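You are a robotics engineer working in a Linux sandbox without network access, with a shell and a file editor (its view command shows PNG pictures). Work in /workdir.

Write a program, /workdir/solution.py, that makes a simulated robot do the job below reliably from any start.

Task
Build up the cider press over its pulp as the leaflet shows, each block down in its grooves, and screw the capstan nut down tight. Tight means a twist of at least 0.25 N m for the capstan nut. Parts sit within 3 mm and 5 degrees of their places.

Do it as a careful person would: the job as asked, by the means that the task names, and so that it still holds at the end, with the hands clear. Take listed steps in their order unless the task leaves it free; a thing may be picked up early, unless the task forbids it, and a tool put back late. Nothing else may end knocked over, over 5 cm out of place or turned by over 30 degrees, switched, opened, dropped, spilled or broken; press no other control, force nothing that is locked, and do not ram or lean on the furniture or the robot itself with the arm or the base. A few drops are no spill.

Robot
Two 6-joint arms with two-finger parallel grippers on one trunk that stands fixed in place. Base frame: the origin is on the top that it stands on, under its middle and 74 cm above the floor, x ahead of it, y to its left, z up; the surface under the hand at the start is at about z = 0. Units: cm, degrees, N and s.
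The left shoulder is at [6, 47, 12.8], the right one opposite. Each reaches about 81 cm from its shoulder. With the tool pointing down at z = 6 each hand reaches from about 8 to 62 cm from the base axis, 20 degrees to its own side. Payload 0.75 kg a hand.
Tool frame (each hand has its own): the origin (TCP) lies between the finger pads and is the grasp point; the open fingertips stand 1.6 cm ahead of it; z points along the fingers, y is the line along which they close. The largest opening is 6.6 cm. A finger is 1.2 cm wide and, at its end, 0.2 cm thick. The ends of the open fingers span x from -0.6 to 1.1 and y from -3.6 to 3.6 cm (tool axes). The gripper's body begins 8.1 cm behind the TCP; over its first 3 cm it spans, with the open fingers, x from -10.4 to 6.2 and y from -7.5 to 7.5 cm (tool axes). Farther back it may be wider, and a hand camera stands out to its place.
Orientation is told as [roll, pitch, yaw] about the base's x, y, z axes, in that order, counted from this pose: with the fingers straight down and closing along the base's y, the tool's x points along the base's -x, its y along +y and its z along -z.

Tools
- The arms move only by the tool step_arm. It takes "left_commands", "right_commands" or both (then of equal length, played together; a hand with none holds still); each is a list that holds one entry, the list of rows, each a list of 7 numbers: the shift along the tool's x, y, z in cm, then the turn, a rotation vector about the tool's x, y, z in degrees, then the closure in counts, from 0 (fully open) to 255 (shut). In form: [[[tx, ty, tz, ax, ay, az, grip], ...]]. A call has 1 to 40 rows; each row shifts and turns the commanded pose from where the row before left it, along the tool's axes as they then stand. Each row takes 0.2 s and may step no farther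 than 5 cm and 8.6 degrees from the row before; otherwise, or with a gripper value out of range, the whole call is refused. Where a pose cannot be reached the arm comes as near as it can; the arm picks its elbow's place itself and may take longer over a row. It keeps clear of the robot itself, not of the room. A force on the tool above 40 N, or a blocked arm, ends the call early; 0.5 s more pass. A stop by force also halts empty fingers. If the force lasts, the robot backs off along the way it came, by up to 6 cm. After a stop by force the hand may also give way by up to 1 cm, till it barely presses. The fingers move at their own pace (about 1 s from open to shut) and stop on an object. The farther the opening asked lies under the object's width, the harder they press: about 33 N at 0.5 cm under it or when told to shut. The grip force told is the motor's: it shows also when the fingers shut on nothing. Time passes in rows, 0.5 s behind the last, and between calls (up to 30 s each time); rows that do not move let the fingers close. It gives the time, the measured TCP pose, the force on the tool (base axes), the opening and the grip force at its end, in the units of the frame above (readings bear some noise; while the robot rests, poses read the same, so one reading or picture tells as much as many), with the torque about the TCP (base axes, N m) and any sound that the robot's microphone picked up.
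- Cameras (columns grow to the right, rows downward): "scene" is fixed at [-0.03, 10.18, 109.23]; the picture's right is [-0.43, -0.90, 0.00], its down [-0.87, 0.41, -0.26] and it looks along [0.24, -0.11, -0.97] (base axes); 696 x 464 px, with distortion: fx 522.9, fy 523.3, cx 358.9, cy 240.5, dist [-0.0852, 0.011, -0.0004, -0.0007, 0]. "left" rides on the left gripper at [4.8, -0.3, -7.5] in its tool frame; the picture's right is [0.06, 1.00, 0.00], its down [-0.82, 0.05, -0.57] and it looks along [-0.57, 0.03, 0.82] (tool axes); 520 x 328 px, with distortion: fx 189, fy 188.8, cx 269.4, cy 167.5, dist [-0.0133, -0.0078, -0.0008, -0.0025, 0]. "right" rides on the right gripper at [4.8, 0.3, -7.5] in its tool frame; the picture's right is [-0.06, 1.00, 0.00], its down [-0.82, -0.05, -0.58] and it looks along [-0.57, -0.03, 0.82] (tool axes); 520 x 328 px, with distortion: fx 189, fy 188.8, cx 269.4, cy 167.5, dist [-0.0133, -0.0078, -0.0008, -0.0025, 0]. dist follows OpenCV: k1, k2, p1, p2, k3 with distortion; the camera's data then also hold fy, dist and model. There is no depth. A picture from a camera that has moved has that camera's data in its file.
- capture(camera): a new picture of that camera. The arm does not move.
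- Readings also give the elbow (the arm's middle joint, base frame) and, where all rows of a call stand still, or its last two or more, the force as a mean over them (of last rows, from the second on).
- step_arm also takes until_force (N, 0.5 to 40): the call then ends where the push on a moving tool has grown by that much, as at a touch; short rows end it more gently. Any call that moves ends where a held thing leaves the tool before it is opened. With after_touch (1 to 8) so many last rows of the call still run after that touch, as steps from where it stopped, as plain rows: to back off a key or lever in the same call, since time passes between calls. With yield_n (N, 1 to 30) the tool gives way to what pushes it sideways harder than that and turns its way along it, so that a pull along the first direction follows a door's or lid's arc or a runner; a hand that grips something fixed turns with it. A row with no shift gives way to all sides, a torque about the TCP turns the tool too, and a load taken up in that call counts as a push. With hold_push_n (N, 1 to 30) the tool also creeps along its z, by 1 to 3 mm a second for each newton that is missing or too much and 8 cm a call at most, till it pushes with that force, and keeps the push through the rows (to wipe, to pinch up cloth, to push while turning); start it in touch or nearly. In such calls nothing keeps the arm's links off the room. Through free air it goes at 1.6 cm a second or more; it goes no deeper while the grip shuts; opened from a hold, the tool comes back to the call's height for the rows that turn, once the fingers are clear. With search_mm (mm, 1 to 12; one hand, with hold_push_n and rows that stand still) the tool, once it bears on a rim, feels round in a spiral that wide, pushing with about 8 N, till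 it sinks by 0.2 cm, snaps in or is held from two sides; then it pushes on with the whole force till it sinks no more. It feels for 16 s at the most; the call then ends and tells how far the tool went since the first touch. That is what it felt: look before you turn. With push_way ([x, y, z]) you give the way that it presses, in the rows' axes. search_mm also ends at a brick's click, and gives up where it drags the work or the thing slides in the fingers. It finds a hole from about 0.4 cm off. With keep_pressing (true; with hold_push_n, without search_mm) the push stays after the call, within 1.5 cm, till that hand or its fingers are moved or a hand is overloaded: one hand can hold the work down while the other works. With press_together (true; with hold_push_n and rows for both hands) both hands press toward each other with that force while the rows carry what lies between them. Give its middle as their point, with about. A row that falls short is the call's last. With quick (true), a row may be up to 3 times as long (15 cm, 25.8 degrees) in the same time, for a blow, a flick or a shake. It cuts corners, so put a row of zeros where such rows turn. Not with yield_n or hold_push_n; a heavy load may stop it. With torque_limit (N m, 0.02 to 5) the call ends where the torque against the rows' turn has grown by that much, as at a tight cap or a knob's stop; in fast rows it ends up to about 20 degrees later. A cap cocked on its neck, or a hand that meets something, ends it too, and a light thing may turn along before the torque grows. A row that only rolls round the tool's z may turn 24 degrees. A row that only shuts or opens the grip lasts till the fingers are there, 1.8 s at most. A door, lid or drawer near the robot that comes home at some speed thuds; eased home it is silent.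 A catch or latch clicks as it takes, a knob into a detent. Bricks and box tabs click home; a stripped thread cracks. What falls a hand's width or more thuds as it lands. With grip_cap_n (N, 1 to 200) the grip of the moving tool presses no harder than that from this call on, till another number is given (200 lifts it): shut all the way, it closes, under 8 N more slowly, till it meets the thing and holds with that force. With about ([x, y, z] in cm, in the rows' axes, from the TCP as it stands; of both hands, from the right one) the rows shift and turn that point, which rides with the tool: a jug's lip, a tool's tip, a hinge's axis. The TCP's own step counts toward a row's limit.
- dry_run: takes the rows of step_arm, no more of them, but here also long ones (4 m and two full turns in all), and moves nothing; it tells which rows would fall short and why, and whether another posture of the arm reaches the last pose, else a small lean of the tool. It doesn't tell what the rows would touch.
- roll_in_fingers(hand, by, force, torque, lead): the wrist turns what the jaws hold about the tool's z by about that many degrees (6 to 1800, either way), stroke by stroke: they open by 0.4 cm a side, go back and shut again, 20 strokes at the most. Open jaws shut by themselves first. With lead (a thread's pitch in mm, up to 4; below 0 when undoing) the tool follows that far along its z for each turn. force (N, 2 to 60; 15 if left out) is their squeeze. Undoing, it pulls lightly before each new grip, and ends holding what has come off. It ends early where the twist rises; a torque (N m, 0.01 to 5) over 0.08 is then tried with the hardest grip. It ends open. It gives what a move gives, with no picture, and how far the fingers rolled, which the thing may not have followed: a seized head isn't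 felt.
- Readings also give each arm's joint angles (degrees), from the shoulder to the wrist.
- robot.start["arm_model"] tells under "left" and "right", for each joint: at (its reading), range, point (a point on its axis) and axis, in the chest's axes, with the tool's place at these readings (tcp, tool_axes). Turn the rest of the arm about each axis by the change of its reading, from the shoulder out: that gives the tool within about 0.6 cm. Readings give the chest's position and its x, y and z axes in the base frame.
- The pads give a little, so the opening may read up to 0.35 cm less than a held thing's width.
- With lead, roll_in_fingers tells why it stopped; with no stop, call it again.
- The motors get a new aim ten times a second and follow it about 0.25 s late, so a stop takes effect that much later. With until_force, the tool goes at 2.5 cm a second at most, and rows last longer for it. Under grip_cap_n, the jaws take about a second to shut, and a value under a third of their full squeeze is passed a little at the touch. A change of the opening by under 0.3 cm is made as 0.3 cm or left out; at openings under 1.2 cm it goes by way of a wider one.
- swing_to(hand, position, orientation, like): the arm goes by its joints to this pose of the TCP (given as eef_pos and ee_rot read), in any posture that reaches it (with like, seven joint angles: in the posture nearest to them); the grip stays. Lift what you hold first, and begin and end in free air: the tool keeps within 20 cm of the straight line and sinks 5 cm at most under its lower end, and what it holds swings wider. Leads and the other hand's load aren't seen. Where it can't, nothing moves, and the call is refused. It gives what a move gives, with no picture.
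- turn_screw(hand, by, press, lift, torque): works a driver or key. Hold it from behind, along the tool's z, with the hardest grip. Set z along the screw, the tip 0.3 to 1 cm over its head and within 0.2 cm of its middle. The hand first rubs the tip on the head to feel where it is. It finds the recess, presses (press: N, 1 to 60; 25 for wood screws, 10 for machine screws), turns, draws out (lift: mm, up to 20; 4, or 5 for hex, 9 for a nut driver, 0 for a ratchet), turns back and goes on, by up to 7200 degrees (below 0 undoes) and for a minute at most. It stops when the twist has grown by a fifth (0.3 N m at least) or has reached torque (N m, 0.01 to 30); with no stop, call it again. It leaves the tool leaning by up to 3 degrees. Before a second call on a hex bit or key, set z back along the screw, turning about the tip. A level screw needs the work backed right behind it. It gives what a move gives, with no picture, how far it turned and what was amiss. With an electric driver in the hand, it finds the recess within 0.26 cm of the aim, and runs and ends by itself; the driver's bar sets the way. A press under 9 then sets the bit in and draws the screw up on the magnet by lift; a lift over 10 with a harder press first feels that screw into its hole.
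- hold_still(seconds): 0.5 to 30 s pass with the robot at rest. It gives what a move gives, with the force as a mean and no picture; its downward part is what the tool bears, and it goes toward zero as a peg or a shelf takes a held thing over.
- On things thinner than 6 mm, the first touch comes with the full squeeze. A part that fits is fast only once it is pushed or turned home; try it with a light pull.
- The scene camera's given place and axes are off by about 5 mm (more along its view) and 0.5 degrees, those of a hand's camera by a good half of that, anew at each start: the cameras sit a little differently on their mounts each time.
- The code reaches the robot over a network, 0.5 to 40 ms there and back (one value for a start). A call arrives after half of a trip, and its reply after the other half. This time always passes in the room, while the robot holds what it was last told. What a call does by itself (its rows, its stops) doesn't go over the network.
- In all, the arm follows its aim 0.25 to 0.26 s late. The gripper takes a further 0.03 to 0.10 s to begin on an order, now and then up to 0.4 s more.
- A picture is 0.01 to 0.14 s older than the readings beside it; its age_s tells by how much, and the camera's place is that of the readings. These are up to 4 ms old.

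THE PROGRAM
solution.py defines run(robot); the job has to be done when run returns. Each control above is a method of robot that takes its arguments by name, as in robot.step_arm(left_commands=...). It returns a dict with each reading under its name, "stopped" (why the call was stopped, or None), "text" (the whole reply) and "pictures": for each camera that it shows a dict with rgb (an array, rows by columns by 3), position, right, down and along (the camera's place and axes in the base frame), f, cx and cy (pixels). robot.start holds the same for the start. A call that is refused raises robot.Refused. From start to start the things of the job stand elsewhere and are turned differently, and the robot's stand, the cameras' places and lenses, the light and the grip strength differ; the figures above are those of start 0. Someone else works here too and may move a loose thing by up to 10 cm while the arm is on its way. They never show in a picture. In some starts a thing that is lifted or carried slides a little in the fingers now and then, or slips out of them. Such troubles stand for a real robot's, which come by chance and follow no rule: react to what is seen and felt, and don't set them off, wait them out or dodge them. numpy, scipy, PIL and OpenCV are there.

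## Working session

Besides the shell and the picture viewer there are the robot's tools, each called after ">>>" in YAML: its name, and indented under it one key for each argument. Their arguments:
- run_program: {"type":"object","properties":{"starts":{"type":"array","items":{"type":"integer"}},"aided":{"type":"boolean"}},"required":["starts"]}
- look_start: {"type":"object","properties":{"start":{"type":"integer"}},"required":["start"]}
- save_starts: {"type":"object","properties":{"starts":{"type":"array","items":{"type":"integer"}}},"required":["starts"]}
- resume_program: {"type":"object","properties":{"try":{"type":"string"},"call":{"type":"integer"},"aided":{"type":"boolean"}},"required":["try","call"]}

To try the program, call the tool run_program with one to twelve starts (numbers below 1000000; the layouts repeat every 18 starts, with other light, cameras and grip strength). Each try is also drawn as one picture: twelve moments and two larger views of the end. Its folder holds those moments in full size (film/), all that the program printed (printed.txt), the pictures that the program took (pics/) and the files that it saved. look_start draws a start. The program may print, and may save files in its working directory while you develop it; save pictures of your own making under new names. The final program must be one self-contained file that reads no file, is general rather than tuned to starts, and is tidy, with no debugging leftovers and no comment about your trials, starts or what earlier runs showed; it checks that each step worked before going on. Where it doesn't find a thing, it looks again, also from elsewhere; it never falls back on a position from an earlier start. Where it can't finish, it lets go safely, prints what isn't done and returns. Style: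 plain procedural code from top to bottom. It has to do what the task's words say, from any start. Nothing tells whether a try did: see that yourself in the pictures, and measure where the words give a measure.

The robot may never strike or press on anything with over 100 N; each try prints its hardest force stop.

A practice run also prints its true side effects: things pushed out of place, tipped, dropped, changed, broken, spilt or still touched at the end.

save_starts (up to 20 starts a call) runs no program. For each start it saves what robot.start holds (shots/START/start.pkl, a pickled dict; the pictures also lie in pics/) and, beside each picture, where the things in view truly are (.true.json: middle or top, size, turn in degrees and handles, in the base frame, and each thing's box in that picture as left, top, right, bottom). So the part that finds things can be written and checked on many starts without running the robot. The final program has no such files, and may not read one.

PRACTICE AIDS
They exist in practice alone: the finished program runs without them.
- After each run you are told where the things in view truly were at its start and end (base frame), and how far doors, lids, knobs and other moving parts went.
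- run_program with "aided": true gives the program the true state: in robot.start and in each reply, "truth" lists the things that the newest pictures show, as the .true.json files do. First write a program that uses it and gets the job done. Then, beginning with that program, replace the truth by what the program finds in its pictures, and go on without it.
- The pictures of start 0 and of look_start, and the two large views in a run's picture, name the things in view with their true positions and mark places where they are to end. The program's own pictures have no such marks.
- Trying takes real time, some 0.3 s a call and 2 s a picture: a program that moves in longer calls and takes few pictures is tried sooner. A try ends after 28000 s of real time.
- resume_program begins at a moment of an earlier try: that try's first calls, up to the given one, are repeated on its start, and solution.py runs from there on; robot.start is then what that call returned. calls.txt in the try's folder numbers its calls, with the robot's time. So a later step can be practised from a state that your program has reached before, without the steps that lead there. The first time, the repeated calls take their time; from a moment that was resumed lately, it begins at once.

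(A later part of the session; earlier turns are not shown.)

```bash
cd /workdir/dev; cat act.py
```

```text
from plan import *

# ---------------------------------------------------------------- moving the arms

DEAD_BAND = np.array([0.15, 0.85, 0.45, 0.2, 0.3, 0.22])    # degrees by which friction holds each joint back
TOO_LITTLE = np.array([0.05, 0.1, 0.1, 0.1, 0.1, 0.2])      # degrees that are not worth moving a joint for
SHOULDER = np.array([0, 1.0, 0, 0, 0, 0])
SHUT = 255
SPOTS = np.array([(x, y, 2.0) for x in range(-3, 64, 3) for y in range(-54, 55, 3)])    # where a lost part may lie


class Trouble(Exception):
    """A step did not work out; the job takes stock and goes on from there."""


def take_readings(job, reply):
    for arm in job['arms']:
        arm['read'] = read_tool(reply, arm['name'])
        arm['q'] = joints_for(arm, arm['read'])
        arm['opening'] = reply[arm['name'] + '_opening']
        arm['twist'] = -np.array(reply[arm['name'] + '_ft_torque']) @ arm['read'][:3, 2]
        if arm['load']:
            arm['load']['pose'] = tool(arm) @ arm['hold']


def tool(arm):
    return true_tool(arm, arm['q'])


def other(job, arm):
    return job['arms'][arm is job['arms'][0]]


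def play(job, arm, rows, **options):
    """Runs rows; gives the reason if they were stopped or fell short."""
    for batch in (rows[k:k + 40] for k in range(0, len(rows), 40)):
        reply = job['robot'].step_arm(**{arm['name'] + '_commands': [batch]}, **options)
        take_readings(job, reply)
        stopped = reply['stopped'] or next((why for key, why in reply.items() if 'out of reach' in key), None)
        for row in batch:
            arm['aim'] = arm['aim'] @ pose(row[:3], row[3:6])
        if stopped or gap(arm['aim'], arm['read'])[0] > 4:
            arm['aim'] = arm['read'] if reply['stopped'] else tool_at(arm, arm['q'] + arm['sag'])
        for one in job['arms']:
            if one['load'] and one['opening'] < one['grasp']['width'] - 0.7:
                thing, one['load'] = one['load'], None
                forget(job, thing)
                raise Trouble(f"the {thing['kind']} slipped out of the {one['name']} hand")
        if stopped:
            return stopped
    return None


def drive(job, arm, path, free=True):
    """Goes through joint angles, aiming each joint ahead by what friction and weight hold it back."""
    aims, last, side = [arm['aim']], arm['q'], np.zeros(6)
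    for q in path:
        moving = np.abs(q - last) > TOO_LITTLE
        side, last = np.where(moving, np.sign(q - last), side), np.where(moving, q, last)
        aims += straight(aims[-1], tool_at(arm, q + arm['sag'] + side * DEAD_BAND), 4.8, 8.4)
    stopped = play(job, arm, rows_between(aims + aims[-1:], arm['grip']))
    if stopped:
        raise Trouble(f"the {arm['name']} arm was stopped: {stopped}")
    if free:
        arm['sag'] = np.clip(arm['sag'] + 0.45 * np.clip(path[-1] - arm['q'], -0.9, 0.9), -1.4, 1.4)


def glide(job, arm, *poses, pace=1.0, free=True):
    """Takes the tool along straight lines through true poses."""
    marks = [tool(arm)]
    for X in poses:
        marks += straight(marks[-1], X, pace, 5.0)
    path = [joints(arm, X) for X in marks[1:]]
    if min(map(leeway, path)) < min(-6, leeway(arm['q']) - 1):
        raise Trouble(f"the {arm['name']} arm cannot reach there")
    drive(job, arm, path, free)


def line_up(job, arm, frame, P, within, free=True):
    """Brings a frame that rides with the tool to P, within so much along and about its axes.

    Small misses are made up with the shoulder and the wrist alone, since those slip in the finest steps.
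    """
    within, light = np.array(within), np.eye(6)[[1, 3, 4, 5]]
    for attempt in range(9):
        now = tool(arm) @ frame
        miss = six(inv(now) @ P) / within
        if np.abs(miss).max() < 1:
            break
        if attempt > 1 and gap(now, P)[0] > (0.9 if attempt < 4 else 0.6):
            raise Trouble(f"the {arm['name']} hand is held back")
        effects = np.array([six(inv(now) @ true_tool(arm, arm['q'] + one) @ frame) / within for one in light]).T
        step = np.linalg.lstsq(effects, miss, rcond=None)[0]
        if np.abs(effects @ step - miss).max() > 0.8 or np.abs(step).max() > 2.5:
            glide(job, arm, P @ inv(frame), pace=0.8, free=free)
        else:
            step[0] *= abs(six(inv(now) @ P)[:3] @ now[2, :3]) > 0.7 * within[2]
            drive(job, arm, [arm['q'] + step @ light], free)


def raised(arm, q, by):
    """The posture in which the shoulder alone has raised the tool by so much."""
    return q + SHOULDER * by / ((true_tool(arm, q + SHOULDER) - true_tool(arm, q)) @ PINCH)[2, 3]


def swung(arm, frame, P, by):
    """The pose from which the shoulder alone lowers a frame that rides with the tool by so much to P."""
    return true_tool(arm, raised(arm, joints(arm, P @ inv(frame)), by)) @ frame


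def heave(job, arm, by):
    """Raises or lowers the tool with the shoulder alone, which leaves it lined up."""
    drive(job, arm, joint_line(arm, [arm['q'], raised(arm, arm['q'], by)], pace=0.4), free=False)


def draw_back(job, arm, X):
    """Takes the tool straight up and away to X, or with the shoulder alone where X is out of reach."""
    if leeway(joints(arm, X)) > -5:
        glide(job, arm, X)
    else:
        heave(job, arm, (X - tool(arm))[2, 3])


def relax(job, arm):
    """Aims the arm at where it is, so that it no longer presses on anything."""
    drive(job, arm, [arm['q']], free=False)


def counts_for(opening):
    return int(np.clip(round(SHUT * (1 - opening / 6.6)), 0, SHUT))


def set_grip(job, arm, opening):
    """Opens the fingers that far, or shuts them where the opening is 0."""
    arm['grip'] = counts_for(opening)
    play(job, arm, [[0.0] * 6 + [arm['grip']]])


def middle(thing):
    return apply(thing['pose'], SHAPES[thing['kind']]['middle'])


def round_about(spot, spread):
    """Weights for SPOTS that fall off from a spot."""
    return np.exp(-0.5 * np.sum((SPOTS - spot)[:, :2] ** 2, axis=1) / spread ** 2)


def forget(job, thing):
    """Strikes a part off the list; it is likeliest to be found again near where it was."""
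    job['things'] = [one for one in job['things'] if one is not thing]
    job['odds'] = np.maximum(job['odds'], 0.5 * round_about(middle(thing), 25)) + 5 * round_about(middle(thing), 6)


def obstacles_for(job, without=None):
    return job['fixtures'] + [(SHAPES[thing['kind']], thing['pose']) for thing in job['things'] if thing is not without]


def travel(job, arm, X):
    """Takes the tool to a true pose by a way round everything."""
    points, spare = gripper_skin(max(arm['opening'], 6.6 * (1 - arm['grip'] / SHUT)))
    if arm['load']:
        carried = apply(arm['hold'], skin(SHAPES[arm['load']['kind']]['solids'], 0.9))
        points, spare = np.vstack([points, carried]), np.r_[spare, np.zeros(len(carried))]
    partner = other(job, arm)
    obstacles = obstacles_for(job, arm['load']) + arm_solids(partner, partner['q'], partner['opening'])
    way = find_way(arm, arm['q'], joints(arm, X), (points, spare), obstacles, job['dice'])
    if way is None:
        raise Trouble(f"the {arm['name']} arm finds no free way")
    drive(job, arm, joint_line(arm, way, 3.0 if arm['load'] else 4.0, 7.5))


# ---------------------------------------------------------------- looking with the hands' cameras

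FINGER_OUTLINE = [((-1.32, 0.23, -3), (-0.1, 0, 1.6)), ((0, 0, 1.6), (0.76, 0, 1.6)), ((0.86, 0.25, 1.6), (1.85, 1.95, -3))]
IN_HAND = (0.35, 0.15, 0.35, 3, 9, 3)       # how far a load may have slid, along and about the axes of the pads
AT_REST = (0.1, 0.1, 0.03, 0.2, 0.2, 0.7)
ASTRAY = (0.5, 0.5, 0.5, 4, 4, 5)
SHOWS = 0.33                                # the least share of a thing's edges that counts as seen


def camera_skew(view, read, opening):
    """How a hand's camera sits beside its given place, told by the outline of the dark fingers in its picture."""
    share = np.linspace(0.05, 0.95, 24)[:, None]
    lines = [((np.array(line) + (0, opening / 2, 0)) * (1, side, 1))[::side] for side in (1, -1) for line in FINGER_OUTLINE]
    points = apply(inv(view['read']) @ read, np.vstack([a + share * (b - a) for a, b in lines]))
    grey, move = cv2.GaussianBlur(view['rgb'].mean(axis=2), (0, 0), 0.7), np.zeros(6)
    for span in (16, 8, 3, 3):
        pixels = project(view, apply(pose(move[:3], move[3:]), points))
        along = unit(np.gradient(pixels.reshape(len(lines), -1, 2), axis=1).reshape(-1, 2))
        outward, steps = np.c_[along[:, 1], -along[:, 0]], np.arange(-span, span + 0.1, 0.25)
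        tone = read_at(grey if span < 4 else np.log(grey + 25), pixels[:, None] + steps[:, None] * outward[:, None])
        edges = pixels + steps[np.gradient(tone, axis=1).argmax(axis=1), None] * outward

        def misses(guess):
            off = np.sum((edges - project(view, apply(pose(guess[:3], guess[3:]), points))) * outward, axis=1)
            return np.r_[off / (1 + off ** 2) ** 0.4 / 1.5, guess / 0.28]
        move = least_squares(misses, move).x
    return inv(pose(move[:3], move[3:]))


def make_arm(start, hand):
    arm = dict(read_links(start, hand), name=hand, offsets=np.zeros(6), drift=STILL, fixes=[], sag=-0.45 * SHOULDER,
               overshoot=np.zeros(2), grip=0, load=None, aim=read_tool(start, hand))
    view = make_view(start['pictures'][hand])
    arm['skew'] = camera_skew(view, arm['aim'], start[hand + '_opening'])
    arm['mount'] = inv(arm['aim']) @ view['read'] @ arm['skew']
    return arm


def learn_drift(arm, X, sure):
    """Takes in that the tool truly is at X; the joints' offsets are fitted to all the fixes that were sure."""
    def misses(guess):
        offs = [six(inv(shift(*guess[6:]) @ tool_at(arm, q + guess[:6])) @ Y) for q, Y in arm['fixes']]
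        return np.r_[(np.array(offs) / np.repeat([0.15, 0.45], 3)).ravel(), guess / np.repeat([2.5, 0.8], [6, 3])]
    if sure and all(np.abs(q - arm['q']).max() > 10 for q, _ in arm['fixes']):
        arm['fixes'] = arm['fixes'][-15:] + [(arm['q'], X)]
        arm['offsets'] = least_squares(misses, np.zeros(9), loss='soft_l1', f_scale=2, max_nfev=12).x[:6]
    T = tool_at(arm, arm['q'] + arm['offsets'])
    arm['drift'] = X @ inv(T)
    arm['drift'][:3, 3] = (X - T)[:3, 3]


def look(job, arm):
    view = make_view(job['robot'].capture(camera=arm['name'])['pictures'][arm['name']])
    arm['mount'] = inv(arm['read']) @ view['read'] @ arm['skew']
    return dict(view, camera=arm['name'], pose=tool(arm) @ arm['mount'])


def screens_in(job, view, thing):
    """What may hide a thing's edges from a camera: (shape, pose in its frame, margin)."""
    screens = [(gripper_shape(arm['opening'] + 0.2, arm['name'] != view['camera']), tool(arm), 0.2) for arm in job['arms']]
    screens += [(SHAPES[one['kind']], one['pose'], -0.02 if one['placed'] else 0.05)
                for one in [job['press']] + job['things'] if one is not thing]
    return [(shape, inv(view['pose']) @ T, margin) for shape, T, margin in screens]


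def sighting(job, view, thing, stiff, reach=None, moves=(STILL,)):
    """A thing's pose in a camera's frame, the share of its edges that showed, their number and the information."""
    case = view, SHAPES[thing['kind']], inv(view['pose']) @ thing['pose'], stiff, screens_in(job, view, thing)
    return locate(*case, reach, moves) if reach else fit(*case, spans=(3, 2, 2))


def sight(job, view, thing, stiff, reach, moves=(STILL,)):
    """Measures a thing's pose anew in one picture, and the hand that holds it by that; tells whether it showed."""
    T, share = sighting(job, view, thing, stiff, reach, moves)[:2]
    if share > SHOWS:
        thing['pose'] = view['pose'] @ T
        for arm in job['arms']:
            if arm['load'] is thing and arm['name'] == view['camera']:
                arm['hold'] = inv(tool(arm)) @ thing['pose']
            elif arm['load'] is thing:
                learn_drift(arm, thing['pose'] @ inv(arm['hold']), False)
    return share > SHOWS


def in_hand(arm):
    """The stiffness with which a load is expected where it was held, the reach of a search, and its likely slides."""
    hold = inv(PINCH) @ arm['hold']
    return stiffness(IN_HAND, hold), 1.0, [inv(hold) @ spin(y=a) @ hold for a in (0, -10, 10, -22, 22)]


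def trusted(T, info):
    """The information of a sighting, less what errors common to all its edges take away."""
    away = T[:3, :3].T @ T[:3, 3]
    floor = np.diag([0.015, 0.015, 0.015, 0.12, 0.12, 0.12]) ** 2
    floor[:3, :3] += np.outer(away, away) * 0.004 ** 2
    return np.linalg.solve(np.eye(6) + info @ floor, info)


def sight_press(job, view, spread):
    """The press in a hand's picture; it is sought farther off where it does not show as expected."""
    found = sighting(job, view, job['press'], stiffness(spread), 2.5 * spread[0])
    if found[1] < 0.48 and found[2] > 150:
        corners = [spin(x, y, z) for x in (-3, 3) for y in (-3, 3) for z in (-3, 3)]
        wider = sighting(job, view, job['press'], stiffness([1.5] * 3 + [4.5] * 3), 4, corners)
        if wider[1] > max(0.45, found[1] + 0.08):
            return wider, True
    return found, False


def survey(job, arms, loose=None, rough=False, turns=(0,)):
    """Looks at the press with the hands' cameras; learns their drifts and where the parts on and over it are.

    loose is a part that is held or may have moved, by one of the turns too. Gives the greatest share of its
    edges that a picture showed.
    """
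    views = [look(job, arm) for arm in arms]
    things = [job['press']] + [one for one in job['things'] if one['placed'] and one is not loose] + [loose] * bool(loose)
    holder = next((arm for arm in arms if loose and arm['load'] is loose), None)
    poses = [view['pose'] for view in views] + [thing['pose'] for thing in things]
    slacks = [np.repeat([1.0, 3.0], 3) * (1.5 if not arm['fixes'] else 0.5 if rough else 0.25) for arm in arms]
    slacks += [[1e-3] * 6] + [np.array(ASTRAY) * (2, 2, 2, 5, 5, 9) if one is loose else AT_REST for one in things[1:]]
    search = in_hand(holder) if holder else (stiffness(np.array(ASTRAY) * (1, 1, 1, 1, 1, len(turns))), 1.3, [spin(z=a) for a in turns])
    for searching in (True, False):
        sightings, shares, sure = [], np.zeros((len(views), len(things))), []
        for i, view in enumerate(views):
            for k, thing in enumerate(things):
                if not searching:
                    found = sighting(job, view, thing, stiffness([0.2] * 3 + [1.5] * 3))
                elif k == 0:
                    found, far = sight_press(job, view, slacks[i])
                    slacks[i] = slacks[i] * (1 + 5 * far)
                elif thing is loose:
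                    found = sighting(job, view, thing, *search)
                else:
                    continue
                if found[1] > SHOWS and found[2] > (150 if searching and k == 0 else 20):
                    sightings.append((i, len(views) + k, found[0], trusted(found[0], found[3])))
                    shares[i, k] = found[1]
                sure += [found[1] > 0.48 and found[2] > 250] * (k == 0)
< truncated lines 311-312 >
...holder['mount']) @ holder['hold'], search[0]))
        best = reconcile(poses, slacks, sightings)
        for thing, T in zip(things[1:], best[len(views) + 1:]):
            thing['pose'] = T
        for arm, view, T, fix in zip(arms, views, best, sure):
            view['pose'] = T
            learn_drift(arm, T @ inv(arm['mount']), fix and not searching)
    if holder:
        holder['hold'] = inv(tool(holder)) @ loose['pose']
    if not shares[:, 0].any():
        raise Trouble('the press does not show')
    return shares[:, -1].max()


def eye_pose(arm, target, around, height, away, aside=20):
    """The tool's pose whose camera looks at a point from a bearing, an elevation and a distance, past the fingertips."""
    line = pose(target, (0, 0, around - 180)) @ spin(y=height - 90) @ shift(z=away)
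    return line @ spin(y=aside) @ TOOL_DOWN @ shift(*-arm['mount'][:3, 3])


def watch_poses(job, arm):
    """Where a hand can look at the top of the press from its own side, and how far from it."""
    side, top = np.sign(arm['shoulder'][1]), apply(job['press']['pose'], (0, 0, 2.5))
    for away in (23, 26, 29, 33):
        for around in (65, 80, 95, 110, 125):
            for height in (28, 38):
                yield eye_pose(arm, top, around * side, height, away), away


def take_post(job, arm, work=(), part=None):
    """Sends a free hand to watch the press, clear of the other's tool poses and with the part (kind, pose) in view."""
    partner = other(job, arm)
    postures = [partner['q']] + [joints(partner, X) for X in work]
    obstacles = obstacles_for(job) + [solid for q in postures for solid in arm_solids(partner, q, 5)]
    choices = []
    for X, away in watch_poses(job, arm):
        q, eye = joints(arm, X), (X @ arm['mount'])[:3, 3]
        if leeway(q) > 0 and arm_room(arm, q, gripper_skin(6.6), obstacles) > 1.8:
            cost = away / 10 + 0.3 * (gap(tool(arm), X)[0] > 1.5)
            if part:
                points = apply(inv(work[-1]) @ part[1], SHAPES[part[0]]['points'][::5])
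                cost += 3 * hidden_by(gripper_shape(2), apply(inv(work[-1]), eye), points, 0.3).mean()
                cost += abs(unit(eye - part[1][:3, 3]) @ unit((work[-1] @ partner['mount'] - part[1])[:3, 3]))
            choices.append((cost, X))
    if not choices:
        raise Trouble(f"the {arm['name']} hand has no room to watch the press")
    X = min(choices, key=first)[1]
    if gap(tool(arm), X)[0] > 1.5:
        arm['grip'] = 0
        travel(job, arm, X)
        survey(job, [arm], rough=True)


# ---------------------------------------------------------------- picking up and putting in place

UNDER = {'long block': 'half plate', 'dark block': 'long block', 'thrust bar': 'dark block'}
# how closely a part is lined up over its place, along and about its own axes
WITHIN = {'half plate': (0.07, 0.06, 0.25, 1.3, 1.3, 0.5), 'long block': (0.07, 0.05, 0.22, 1.5, 1.2, 0.4),
          'dark block': (0.06, 0.05, 0.22, 1.5, 1.2, 0.5), 'thrust bar': (0.07, 0.07, 0.25, 1.5, 1.5, 0.6),
          'collar': (0.06, 0.06, 0.25, 4, 4, 12), 'nut': (0.06, 0.06, 0.25, 1.5, 1.5, 12)}
LEAD_IN = 0.7               # how far the nut sinks onto the spindle before its thread takes


def take(job, arm, thing, grasp):
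    """Shuts the fingers on a thing that the hand hovers over, after a last look from close by."""
    within, partner = np.array([0.15, 0.15, 0.18, 1.5, 2, 1.5]), other(job, arm)
    line_up(job, arm, PINCH, backed_off(thing['pose'] @ grasp['tool'], 2.5) @ PINCH, 2.2 * within)
    if not sight(job, look(job, arm), thing, stiffness([0.3] * 3 + [2] * 3), 0.8):
        if partner['load'] is None:
            forget(job, thing)
        raise Trouble(f"the {thing['kind']} is not where it was")
    line_up(job, arm, PINCH, thing['pose'] @ grasp['tool'] @ PINCH, within)
    set_grip(job, arm, 0)
    if abs(arm['opening'] - grasp['width'] + 0.15) > 0.4:
        raise Trouble(f"the fingers shut to {arm['opening']} cm on the {thing['kind']}")
    site = inv(tool(arm)) @ thing['pose'] @ grasp['site']
    square = np.degrees(np.cross(site[:3, 1], (0, np.sign(site[1, 1]), 0)))
    arm['hold'] = pose(site[:3, 3] * (1, 0, 1), square) @ shift(*-site[:3, 3]) @ site @ inv(grasp['site'])
    arm['load'], arm['grasp'], thing['placed'], partner['load'] = thing, grasp, False, None


def regard_load(job, arm):
    """Measures how the load sits in the fingers, and which way up it is."""
    thing, view = arm['load'], look(job, arm)
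    if sight(job, view, thing, *in_hand(arm)):
        shape, screens = SHAPES[thing['kind']], screens_in(job, view, thing)
        ways = [fit(view, shape, inv(view['pose']) @ T, stiffness([0.2] * 3 + [2] * 3), screens, (5, 3, 2))[0]
                for T in rolled_over(thing['kind'], thing['pose'])]
        if support(view, shape, ways[-1], screens)[0] > support(view, shape, ways[0], screens)[0] + 3:
            thing['pose'], arm['hold'] = view['pose'] @ ways[-1], arm['mount'] @ ways[-1]


def placed(job, kind):
    return [thing for thing in job['things'] if thing['placed'] and thing['kind'] == kind]


def place_of(job, kind, side):
    """Where a part belongs in the press as the leaflet shows it."""
    aside = {'half plate': spin(z=90 - 90 * side), 'long block': shift(y=side * GROOVE),
             'dark block': shift(x=side * GROOVE) @ spin(z=90)}.get(kind, STILL)
    return job['press']['pose'] @ shift(z=LEVEL[kind]) @ aside


def seat(job, kind, side):
    """Where a part goes down into the grooves of the parts under it, as those lie."""
    if kind not in UNDER:
        return place_of(job, kind, side)
    level = job['press']['pose'] @ shift(z=LEVEL[kind])
    outward = {'long block': (0, side, 0), 'dark block': (side, 0, 0), 'thrust bar': (0, 0, 0)}[kind]
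    ends = []
    for under in placed(job, UNDER[kind]):
        T = inv(level) @ under['pose']
        slot = GROOVE * (np.round(outward @ T[:3, :3]) + (kind == 'long block', 0, 0))
        end, due = apply(T, slot) * (1, 1, 0), np.round(apply(T, slot) / GROOVE) * (GROOVE, GROOVE, 0)
        ends.append(end + np.clip(due - end, -0.05, 0.05))
    along = unit(ends[0] - ends[1])
    return level @ pose((ends[0] - along * (ends[0] @ along)) * (kind != 'thrust bar'), (0, 0, heading(along)))


def goals_for(job, kind):
    """The ways down into a kind's free places: a pose over the press, then pairs of poses before and after it enters."""
    top = SPINDLE_TOP - LEVEL[kind]
    heights = {'half plate': [3.5, 1.6, 0], 'long block': [3.5, 1.0, 0], 'dark block': [2.7, 1.05, 0],
               'thrust bar': [top + 1.8, top + 0.5, top - 0.8, 1.05, 0], 'collar': [top + 1.8, top + 0.5, top - 0.7, 0.6],
               'nut': [top + 1.8, top + 0.5, top - 0.5]}[kind]
    outward = [1.2 * (kind == 'half plate')] + [0] * 4
    turns = {'half plate': [0], 'collar': range(0, 360, 15), 'nut': range(0, 360, 15)}.get(kind, [0, 180])
    seats = [seat(job, kind, side) for side in (1, -1)[:COUNT[kind]]]
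    return [[S @ spin(z=a) @ shift(x, 0, z) for x, z in zip(outward, heights)] for S in seats for a in turns
            if all(np.linalg.norm(middle(one) - apply(S, SHAPES[kind]['middle'])) > 3 for one in placed(job, kind))]


def misfit(thing, P):
    """How far a part lies beside P, and how far it stands over it: by its highest corner, or a ring by its middle."""
    shape, T = SHAPES[thing['kind']], inv(P) @ thing['pose']
    marks = shape['middle'][None] if thing['kind'] in ('collar', 'nut') else shape['corners']
    return np.linalg.norm((apply(T, shape['middle']) - shape['middle'])[:2]), (apply(T, marks) - marks)[:, 2].max()


def get_ready(job, arm, goal, stage):
    """Lines the load up for a stage of its way down; gives that way anew, as the parts under it are seen to lie."""
    kind = arm['load']['kind']
    goal = min(goals_for(job, kind), key=lambda one: sum(gap(one[-1], goal[-1])))
    entry = 0.75 if goal[stage + 1][2, 3] > job['press']['pose'][2, 3] + SPINDLE_TOP - 1 else 0.25
    landing = shift(*-arm['overshoot'], entry) @ goal[stage + 1]
    ready = swung(arm, arm['hold'], landing, (goal[stage] - goal[stage + 1])[2, 3] - entry)
    threaded = stage > 1
    line_up(job, arm, arm['hold'], ready, WITHIN[kind] + np.array([0.15, 0.15, 0, 0, 0, 0]) * threaded, not threaded)
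    return goal


def insert(job, arm, goal):
    """Brings the load over its place, lines it up by sight and lowers it, trying again where it lands on an edge."""
    thing, both = arm['load'], [arm, other(job, arm)]
    kind = thing['kind']
    take_post(job, both[1], [P @ inv(arm['hold']) for P in goal], (kind, goal[-1]))
    travel(job, arm, goal[0] @ inv(arm['hold']))
    survey(job, both, thing, rough=True)
    for stage in range(1, len(goal) - 1, 2):
        get_ready(job, arm, goal, stage)
        survey(job, both, thing)
        for attempt in range(10):
            goal = get_ready(job, arm, goal, stage)
            heave(job, arm, (goal[stage + 1] - thing['pose'])[2, 3] - 0.03)
            survey(job, both, thing)
            beside, over = misfit(thing, goal[stage + 1])
            job['notes'].append('%.2f/%.2f' % (beside, over))
            if COUNT[kind] == 2:
                arm['overshoot'] = arm['overshoot'] + 0.3 * np.clip((thing['pose'] - goal[-1])[:2, 3], -0.15, 0.15)
            if over < 0.3 and beside < (0.09 + 0.02 * attempt if kind in BLOCKS else 0.13 + 0.02 * attempt if COUNT[kind] == 2 else 0.25):
                break
            heave(job, arm, max(0.5, (goal[stage] - thing['pose'])[2, 3]))
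        else:
            raise Trouble(f'the {kind} does not go in')
    if kind == 'collar':
        glide(job, arm, shift(*(goal[-1] - thing['pose'])[:3, 3]) @ tool(arm), pace=0.5, free=False)


def set_down(job, arm, goal):
    """Puts the load on the board, lowering it until the hand no longer follows."""
    travel(job, arm, goal[0] @ inv(arm['hold']))
    regard_load(job, arm)
    P = min(rolled_over(arm['load']['kind'], goal[-1]), key=lambda T: gap(T, arm['load']['pose'])[1])
    line_up(job, arm, arm['hold'], swung(arm, arm['hold'], P, 1.3), (0.4, 0.4, 0.4, 1.2, 1.2, 1.2))
    heave(job, arm, (P - arm['load']['pose'])[2, 3])
    for _ in range(4):
        before = tool(arm)[2, 3]
        heave(job, arm, -0.5)
        if before - tool(arm)[2, 3] < 0.2:
            break


def let_go(job, arm):
    """Opens the fingers round what they hold and draws them back."""
    relax(job, arm)
    arm['load'] = None
    set_grip(job, arm, arm['grasp']['width'] + 1.0)
    draw_back(job, arm, backed_off(tool(arm), 4.5))


def pass_over(job, giver, grasp, M):
    """Holds the load out at M, where the other hand finds it and takes it over."""
    taker, thing = other(job, giver), giver['load']
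    travel(job, giver, M @ inv(giver['hold']))
    sight(job, look(job, giver), thing, *in_hand(giver))
    taker['grip'] = counts_for(grasp['opening'])
    travel(job, taker, backed_off(thing['pose'] @ grasp['tool'], 7))
    if not sight(job, look(job, taker), thing, stiffness([1] * 3 + [3] * 3), 3):
        raise Trouble(f"the {taker['name']} hand does not see the {thing['kind']} in the other")
    take(job, taker, thing, grasp)
    let_go(job, giver)
    regard_load(job, taker)


# ---------------------------------------------------------------- screwing the nut down

KEY = shift(z=1.0)          # on the axis that the wrist rolls about, level with the pads
KEY_OPENING, KEY_LIFT = 4.2, 3.2
FIRM = 0.6                  # N m: well over the twist asked for, since the reading holds the wrist's friction too


def key_pose(job, arm, nut):
    """The pose of KEY with the fingers between the nut's wings and the wrist wound back, and how far it leans.

    Upright, the tool cannot reach the top of the spindle, so it leans toward the shoulder by as little as it can.
    """
    at = np.r_[job['press']['pose'][:2, 3], nut['pose'][2, 3] + 1.8]
    tilt = np.cross(UP, unit((arm['shoulder'] - at) * (1, 1, 0)))
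    for lean in range(3, 40):
        poses = [pose(at, tilt * lean) @ spin(z=heading(nut['pose'][:3, 0]) + a) @ TOOL_DOWN for a in range(45, 360, 90)]
        postures = [joints(arm, P @ inv(KEY)) for P in poses]
        choices = [(q[5], P) for q, P in zip(postures, poses) if leeway(q) > 1 and q[2] > 28]
        if choices:
            return min(choices, key=first)[1], lean
    return None, np.inf


def set_key(job, arm, nut):
    """From over the nut, winds the wrist back and lowers the fingers between the wings."""
    for _ in range(4):
        lifted = raised(arm, joints(arm, key_pose(job, arm, nut)[0] @ inv(KEY)), KEY_LIFT)
        drive(job, arm, joint_line(arm, [arm['q'], lifted], turn=8))
        if not survey(job, [arm, other(job, arm)], nut, turns=(0, -18, 18, -36, 36)):
            raise Trouble('the nut does not show on the spindle')
        P = key_pose(job, arm, nut)[0]
        line_up(job, arm, KEY, swung(arm, KEY, P, KEY_LIFT), (0.15, 0.15, 0.45, 2.5, 2.5, 3))
        heave(job, arm, (P - tool(arm) @ KEY)[2, 3] + 0.25)
        if abs((P - tool(arm) @ KEY)[2, 3]) > 0.3:
            heave(job, arm, np.clip((P - tool(arm) @ KEY)[2, 3], -0.7, 0.7))
        if (tool(arm) @ KEY - P)[2, 3] < 0.45:
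            return relax(job, arm)
        heave(job, arm, KEY_LIFT - (tool(arm) @ KEY - P)[2, 3])
    raise Trouble("the fingers do not go between the nut's wings")


def roll(job, arm, nut, by, step, **options):
    """Rolls the wrist, and the nut with it; gives the reason if it was stopped."""
    before, count = arm['q'][5], int(np.ceil(abs(by) / step))
    stopped = play(job, arm, [[0.0] * 5 + [float(by / count), arm['grip']]] * count, **options)
    if by > 0:
        nut['pose'] = nut['pose'] @ spin(z=before - arm['q'][5])
    return stopped


def screw_down(job, nut):
    """Turns the nut down stroke by stroke, the fingers as a key between its wings, until it is tight."""
    arm = min(job['arms'], key=lambda one: key_pose(job, one, nut)[1])
    P = key_pose(job, arm, nut)[0]
    if P is None:
        raise Trouble('the nut is out of reach')
    take_post(job, other(job, arm), [P @ spin(z=a) @ inv(KEY) for a in range(270, -1, -45)])
    arm['grip'] = counts_for(KEY_OPENING)
    travel(job, arm, swung(arm, KEY, P, KEY_LIFT) @ inv(KEY))
    survey(job, [arm], rough=True)
    for _ in range(16):
        set_key(job, arm, nut)
        if roll(job, arm, nut, 160 - arm['q'][5], 8, torque_limit=0.15):
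            for _ in range(20):
                if arm['twist'] < FIRM and arm['q'][5] < 168:
                    roll(job, arm, nut, 3, 3)
        twist = arm['twist']
        roll(job, arm, nut, -6 - 6 * max(twist, 0), 8)
        heave(job, arm, KEY_LIFT + (key_pose(job, arm, nut)[0] - tool(arm) @ KEY)[2, 3])
        job['notes'].append('%.2f/%.2f' % (misfit(nut, place_of(job, 'nut', 1))[1], twist))
        if twist >= FIRM and misfit(nut, place_of(job, 'nut', 1))[1] < 0.25:
            return twist
    raise Trouble('the nut does not come down tight')
```

```bash
cd /workdir/dev; cat job.py
```

```text
from act import *

# ---------------------------------------------------------------- keeping track of the loose parts

UPPER_ARM = make_shape([box(-6, 7, -5, 5, -33, 5)], unseen=1)
TABLE = (30, 0), (33, 55)   # the middle and half the size of the patch that is searched from overhead


def loose(job, kind=None):
    return [thing for thing in job['things'] if not thing['placed'] and kind in (None, thing['kind'])]


def park(job, outward=18):
    """Swings both hands out to the sides, where they hide nothing."""
    for arm in job['arms']:
        out = pose(arm['shoulder'] * (1, 1, 0), (0, 0, outward * np.sign(arm['shoulder'][1])))
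        travel(job, arm, out @ shift(23, 0, 30) @ TOOL_DOWN)


def look_down(job):
    """A picture from the scene's camera."""
    view = make_view(job['robot'].capture(camera='scene')['pictures']['scene'])
    return dict(view, camera='scene', pose=job.get('overhead', view['pose']))


def find_press(job):
    """Finds the board, the press and the leaflet, with the arms first here and then there."""
    for outward, camera in ((18, None), (70, None), (-35, 0), (-35, 1)):
        park(job, outward)
        view = look_down(job) if camera is None else look(job, job['arms'][camera])
        stand = find_stand(view)
        if stand:
            job['board'], job['press'] = ({'kind': kind, 'pose': T, 'placed': True} for kind, T in zip(('board', 'press'), stand))
            job['fixtures'] = list(zip((SHAPES['board'], PRESS_HULL, LEAFLET), stand)) + job['fixtures']
            job['tint'] = board_tint(view, stand[0])
            if camera is None:
                job['overhead'] = view['pose']
            return take_stock(job, view, *TABLE)
    raise Trouble('the press is not to be seen')


def blinds(job, view):
    """What hides the table from a camera: (shape, pose in its frame, margin)."""
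    solids = job['fixtures'][1:-1] + [(SHAPES[thing['kind']], thing['pose']) for thing in job['things'] if thing['placed']]
    solids = [(shape, T, -0.3) for shape, T in solids]
    for arm in job['arms']:
        if arm['name'] == view['camera']:
            solids.append((gripper_shape(arm['opening'] + 0.2, False), tool(arm), 0.2))
        else:
            elbow = forearm_frame(arm, arm['q']) @ shift(z=-arm['fore']) @ spin(y=-arm['q'][2])
            solids += [(shape, T, 0.8) for shape, T in arm_solids(arm, arm['q'], arm['opening']) + [(UPPER_ARM, elbow)]]
    return [(shape, inv(view['pose']) @ T, margin) for shape, T, margin in solids]


def overlap(one, another):
    return np.mean(depth_in(SHAPES[one['kind']], apply(inv(one['pose']) @ another['pose'], SHAPES[another['kind']]['core'])) < 0.3)


def take_stock(job, view, centre, half):
    """Brings the list of loose parts up to date from a picture of a patch of the table; gives those that it shows."""
    screens, tint = blinds(job, view), board_tint(view, job['board']['pose'], job['tint'])
    kinds = [kind for kind in LEVEL if len(placed(job, kind)) < COUNT[kind]]
    fresh, unseen = find_parts(view, kinds, job['board']['pose'], centre, half, tint, screens), []
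    for thing in loose(job):
        clear = in_sight(view, apply(thing['pose'], SHAPES[thing['kind']]['core']), screens)[1].mean()
        if clear > 0.7 and (np.abs(middle(thing)[:2] - centre) < half).all():
            fresh.append(examine(view, thing['kind'], [thing['pose']], tint, screens))
            fresh[-1]['score'] += 0.05
        else:
            unseen.append(thing)
    kept = [thing for thing in job['things'] if thing['placed']]
    for thing in sorted(fresh + unseen, key=lambda one: -one['score'] - 0.05 * any(one is new for new in fresh)):
        if (thing['score'] > FOUND and sum(one['kind'] == thing['kind'] for one in kept) < COUNT[thing['kind']]
                and all(max(overlap(one, thing), overlap(thing, one)) < 0.25 for one in kept)):
            kept.append(thing)
    job['things'] = kept
    job['odds'] = job['odds'] * (1 - 0.75 * in_sight(view, SPOTS, screens)[1] * (np.abs(SPOTS[:, :2] - centre) < half).all(axis=1))
    for thing in loose(job, 'thrust bar') + loose(job, 'collar'):
        job['rests'].setdefault(thing['kind'], thing['pose'])
    return [thing for thing in kept if any(thing is new for new in fresh)]


def look_about(job, arm, centre, half):
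    """Takes stock with a hand's camera, whose pose is first mended by the edges of the board and the press."""
    view, things = look(job, arm), [job['board'], job['press']]
    slack, sightings = np.repeat([0.7, 1.5], 3), []
    for k, thing in enumerate(things):
        T, share, count, info = sighting(job, view, thing, stiffness(slack, inv(view['pose']) @ thing['pose']), 3)
        if share > 0.45 and count > (25, 150)[k]:
            sightings.append((0, k + 1, T, trusted(T, info)))
    view['pose'] = reconcile([view['pose']] + [thing['pose'] for thing in things], [slack] + [[0.1] * 6] * 2, sightings)[0]
    learn_drift(arm, view['pose'] @ inv(arm['mount']), False)
    return take_stock(job, view, centre, half)


def make_way(job, arm, work):
    """Sends the other hand off if it is near tool poses that this one needs."""
    partner = other(job, arm)
    solids = [solid for X in work for solid in arm_solids(arm, joints(arm, X), 6.6)]
    if arm_room(partner, partner['q'], gripper_skin(6.6), solids) < 2.4:
        take_post(job, partner, work)


def look_over(job, spot):
    """Looks down at a spot on the table with the hand on that side."""
    arm, obstacles = job['arms'][int(spot[1] < 0)], obstacles_for(job)
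    bearing, arm['grip'] = heading(arm['shoulder'] - spot), 0
    poses = [eye_pose(arm, spot, bearing + around, height, away, 14) for away in (30, 36) for height in (75, 62, 50)
             for around in job['dice'].uniform(-60, 60, 4)]
    costs = [poses_cost(arm, [shift(z=-3) @ X], 6.6, obstacles) + 0.02 * k for k, X in enumerate(poses)]
    if min(costs) < np.inf:
        make_way(job, arm, [poses[np.argmin(costs)]])
        travel(job, arm, poses[np.argmin(costs)])
        look_about(job, arm, spot[:2], (17, 17))


def seek(job, kind):
    """Looks for a part with the hands, each time where it is likeliest to lie, and now and then from overhead."""
    bare = np.min([depth_in(shape, apply(inv(T), SPOTS)) for shape, T in job['fixtures']], axis=0) > 0.5
    for _ in range(12):
        job['looks'] += 1
        if job['looks'] % 5 == 2:
            park(job, 18 if job['looks'] % 2 == 0 else 60)
            take_stock(job, look_down(job), *TABLE)
        else:
            spot = max(SPOTS[bare], key=lambda spot: (job['odds'] * bare) @ round_about(spot, 6))
            job['odds'] = job['odds'] * (1 - 0.6 * round_about(spot, 6))
            look_over(job, spot)
        if loose(job, kind):
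            return
    raise Trouble(f'no {kind} is to be seen')


# ---------------------------------------------------------------- the job


def resting_goals(job, thing, roll):
    """Ways to bring a part just over a free patch of the board, on either side, rolled so far about its length."""
    kind, board = thing['kind'], job['board']['pose']
    obstacles = obstacles_for(job, thing)[1:] + [(SHAPES[one], shift(z=-STAND) @ T) for one, T in job['rests'].items()]
    body, poses = skin(SHAPES[kind]['solids'], 1.5), []
    for side in np.array([1, -1]) * np.sign(middle(thing)[1] + 1e-6):
        spots = [apply(board, (x, side * y, 0.4)) for x in range(-9, 10, 3) for y in range(12, 34, 3)]
        spots.sort(key=lambda spot: job['dice'].uniform(0, 1.5) - room(spot[None] + UP, np.array([-9.0]), obstacles, 8))
        poses += [pose(spot, (0, 0, a)) @ lying(kind, roll) for spot in spots[:4] for a in range(0, 360, 30)]
    return [[shift(z=3) @ P, P] for P in poses if room(apply(P, body), np.full(len(body), -1.0), obstacles) > 2.0]


def ways_on(job, thing):
    """The lists of goals for a part, the best first: its place in the press, a rest upright, any other rest."""
    yield goals_for(job, thing['kind'])
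    for roll in (0, 90, -90, 180):
        yield resting_goals(job, thing, roll)


def choose_move(job, thing):
    """The hand and grasp for a part; the more went wrong with it, the more the grasp is left to chance."""
    kind, obstacles = thing['kind'], obstacles_for(job, thing)
    for licence in ((0.0, [0]), (0.5, [0]), (0.7, [-16, 16])):
        choices = [dict(grasp, cost=grasp['cost'] + job['dice'].uniform(0, min(job['troubles'], 3)))
                   for grasp in grasps(kind, thing['pose'], *licence)]
        for number, goals in enumerate(ways_on(job, thing)):
            move = (number == 2 and best_passing(job['arms'], thing, choices, goals_for(job, kind), obstacles, job['dice'])
                    or best_move(job['arms'], thing['pose'], choices, goals, obstacles))
            if move:
                return move
    forget(job, thing)
    raise Trouble(f"no hand can take the {kind} as it lies")


def settle(job, arm, thing, fresh):
    """Shifts the hand's height and all that it has just seen, so that a part rests on the board, the table or its stand."""
    points = apply(thing['pose'], SHAPES[thing['kind']]['points'])
    rise = (ground_at(job['board']['pose'], points, 0.7) - points[:, 2]).max()
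    if np.linalg.norm((job['rests'].get(thing['kind'], STILL) - thing['pose'])[:2, 3]) < 5:
        rise = min(rise, rise + STAND, key=abs)
    if abs(rise) < 1.5:
        arm['drift'] = shift(z=rise) @ arm['drift']
        for one in fresh:
            one['pose'] = shift(z=rise) @ one['pose']


def approach(job, kind):
    """Brings a hand over a part of a kind, looking again and choosing anew until it lies as the grasp needs it."""
    for _ in range(6):
        if not loose(job, kind):
            seek(job, kind)
        thing = max(loose(job, kind), key=lambda one: one['score'] + one.get('visited', 0))
        arm, grasp = choose_move(job, thing)
        X, arm['grip'] = thing['pose'] @ grasp['tool'], counts_for(grasp['opening'])
        make_way(job, arm, [backed_off(X, 7), X])
        travel(job, arm, backed_off(X, 7))
        fresh = look_about(job, arm, middle(thing)[:2], (14, 14))
        seen = min((one for one in fresh if one['kind'] == kind), key=lambda one: gap(one['pose'], thing['pose'])[0], default=None)
        if seen is None:
            forget(job, thing)
            continue
        settle(job, arm, seen, fresh)
        alike = (seen['pose'] @ spin(z=a) for a in range(0, 360, SYMMETRY.get(kind, 180)))
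        seen.update(pose=min(alike, key=lambda T: gap(T, thing['pose'])[1]), visited=1)
        moved, turned = gap(seen['pose'], thing['pose'])
        if moved < 2.5 and turned < 17 and taking_cost(arm, seen['pose'], grasp, obstacles_for(job, seen)) < np.inf:
            return arm, seen, grasp
    raise Trouble(f'the {kind} does not lie as it seemed')


def choose_goal(job, arm, ways):
    """The number of the first list of goals that the load can reach as it is held, and the easiest goal in it."""
    for number, goals in enumerate(ways):
        goal = best_goal(arm, inv(arm['hold']), arm['grasp']['width'], goals, obstacles_for(job, arm['load']))[1]
        if goal:
            return number, goal
    raise Trouble(f"the {arm['load']['kind']} cannot be put anywhere as it is held")


def check_place(job, arm, thing):
    """Looks whether a part that was let go in the press is where it belongs, and books it as placed if so."""
    kind = thing['kind']
    if not survey(job, [arm, other(job, arm)], thing):
        forget(job, thing)
        raise Trouble(f'the {kind} does not show in the press')
    T = inv(job['press']['pose']) @ thing['pose']
    places = [place_of(job, kind, side) @ spin(z=a) for side in (1, -1) for a in range(0, 360, SYMMETRY.get(kind, 180))]
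    beside, over = misfit(thing, min(places, key=lambda P: sum(gap(P, thing['pose']))))
    job['notes'].append('-> %.2f/%.2f' % (beside, over))
    if kind == 'nut':
        thing['placed'] = beside < 0.4 and T[2, 3] < SPINDLE_TOP - 0.3
    else:
        thing['placed'] = beside < min(0.28, (0.18 if kind in BLOCKS else 0.24) + 0.04 * job['troubles']) and over < 0.3
        if thing['placed']:
            thing['pose'] = job['press']['pose'] @ pose((*T[:2, 3], LEVEL[kind]), (0, 0, heading(T[:3, 0])))
    if not thing['placed']:
        raise Trouble(f'the {kind} lies {beside:.1f} cm beside and {over:.1f} cm over its place')


def bring(job, kind):
    """Takes a part of a kind into the press, by way of the other hand if need be, or to where it can be taken better."""
    arm, thing, grasp = approach(job, kind)
    take(job, arm, thing, grasp)
    job['looks'] = 0
    glide(job, arm, shift(z=1.5) @ tool(arm), shift(z=4) @ tool(arm))
    regard_load(job, arm)
    number, goal = choose_goal(job, arm, ways_on(job, thing))
    meeting = number > 1 and best_meeting([arm, other(job, arm)], kind, inv(arm['hold']), grasp['width'],
                                          goals_for(job, kind), obstacles_for(job, thing), job['dice'])
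    if meeting:
        make_way(job, arm, [meeting[1] @ inv(arm['hold'])])
        pass_over(job, arm, *meeting)
        arm = other(job, arm)
        number, goal = choose_goal(job, arm, ways_on(job, thing))
    if number == 0:
        insert(job, arm, goal)
        let_go(job, arm)
        check_place(job, arm, thing)
    else:
        make_way(job, arm, [P @ inv(arm['hold']) for P in goal])
        set_down(job, arm, goal)
        let_go(job, arm)


def get_clear(job, arm):
    """Frees a hand after trouble: a load is lifted clear and put on the board, empty fingers open and draw back."""
    thing = arm['load']
    if thing is None:
        if arm['grip'] == SHUT:
            set_grip(job, arm, max(arm['opening'] + 1.2, 3))
        if arm_room(arm, arm['q'], gripper_skin(arm['opening']), obstacles_for(job)) < 1:
            draw_back(job, arm, backed_off(tool(arm), 4.5))
        return
    over = inv(job['press']['pose']) @ thing['pose']
    threaded = np.hypot(*over[:2, 3]) < 1 and COUNT[thing['kind']] == 1
    draw_back(job, arm, shift(z=max(2, (SPINDLE_TOP + 1.5 - over[2, 3]) * threaded)) @ tool(arm))
    goal = choose_goal(job, arm, list(ways_on(job, thing))[1:])[1]
    make_way(job, arm, [P @ inv(arm['hold']) for P in goal])
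    set_down(job, arm, goal)
    let_go(job, arm)


def free_hands(job):
    for arm in sorted(job['arms'], key=lambda one: one['load'] is not None):
        get_clear(job, arm)


def next_step(job):
    """Does the next thing that the leaflet asks for."""
    if job['troubled']:
        free_hands(job)
    job['troubled'] = False
    if job['press'] is None:
        find_press(job)
        for arm in job['arms']:
            take_post(job, arm)
    kind = next((kind for kind in LEVEL if len(placed(job, kind)) < COUNT[kind]), None)
    if kind is None:
        job['twist'] = screw_down(job, placed(job, 'nut')[0])
        return
    before = len(placed(job, kind))
    bring(job, kind)
    job['troubles'] *= len(placed(job, kind)) == before


def new_job(robot):
    arms = [make_arm(robot.start, hand) for hand in HANDS]
    fixtures = [(MAST, STILL)] + [(ARM_BASE, shift(*arm['shoulder'][:2])) for arm in arms] + [(TRUNK, STILL)]
    job = {'robot': robot, 'arms': arms, 'dice': np.random.default_rng(0), 'fixtures': fixtures, 'press': None, 'things': [],
           'rests': {}, 'odds': round_about((30, 0, 0), 30), 'looks': 0, 'troubles': 0, 'troubled': False, 'twist': None, 'notes': []}
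    take_readings(job, robot.start)
    return job


def leave(job):
    """Empties both hands and swings them clear, after a last look at the press."""
    for _ in range(4):
        try:
            free_hands(job)
            return park(job)
        except (Trouble, job['robot'].Refused) as trouble:
            print(f'While leaving, {trouble}.')


def run(robot):
    job = new_job(robot)
    for _ in range(60):
        try:
            next_step(job)
        except (Trouble, robot.Refused) as trouble:
            print(f'Trying again, since {trouble}.')
            job['troubled'], job['troubles'] = True, job['troubles'] + 1
        if job['twist'] or job['troubles'] > 8:
            break
    leave(job)
    missing = [kind for kind in LEVEL for _ in range(COUNT[kind] - len(placed(job, kind)))]
    if job['twist']:
        print(f"The press is built up and the nut is tight ({job['twist']:.2f} N m).")
    else:
        print('Not done:', ', '.join([f'a {kind} is not in its place' for kind in missing] + ['the nut is not tight']) + '.')
```

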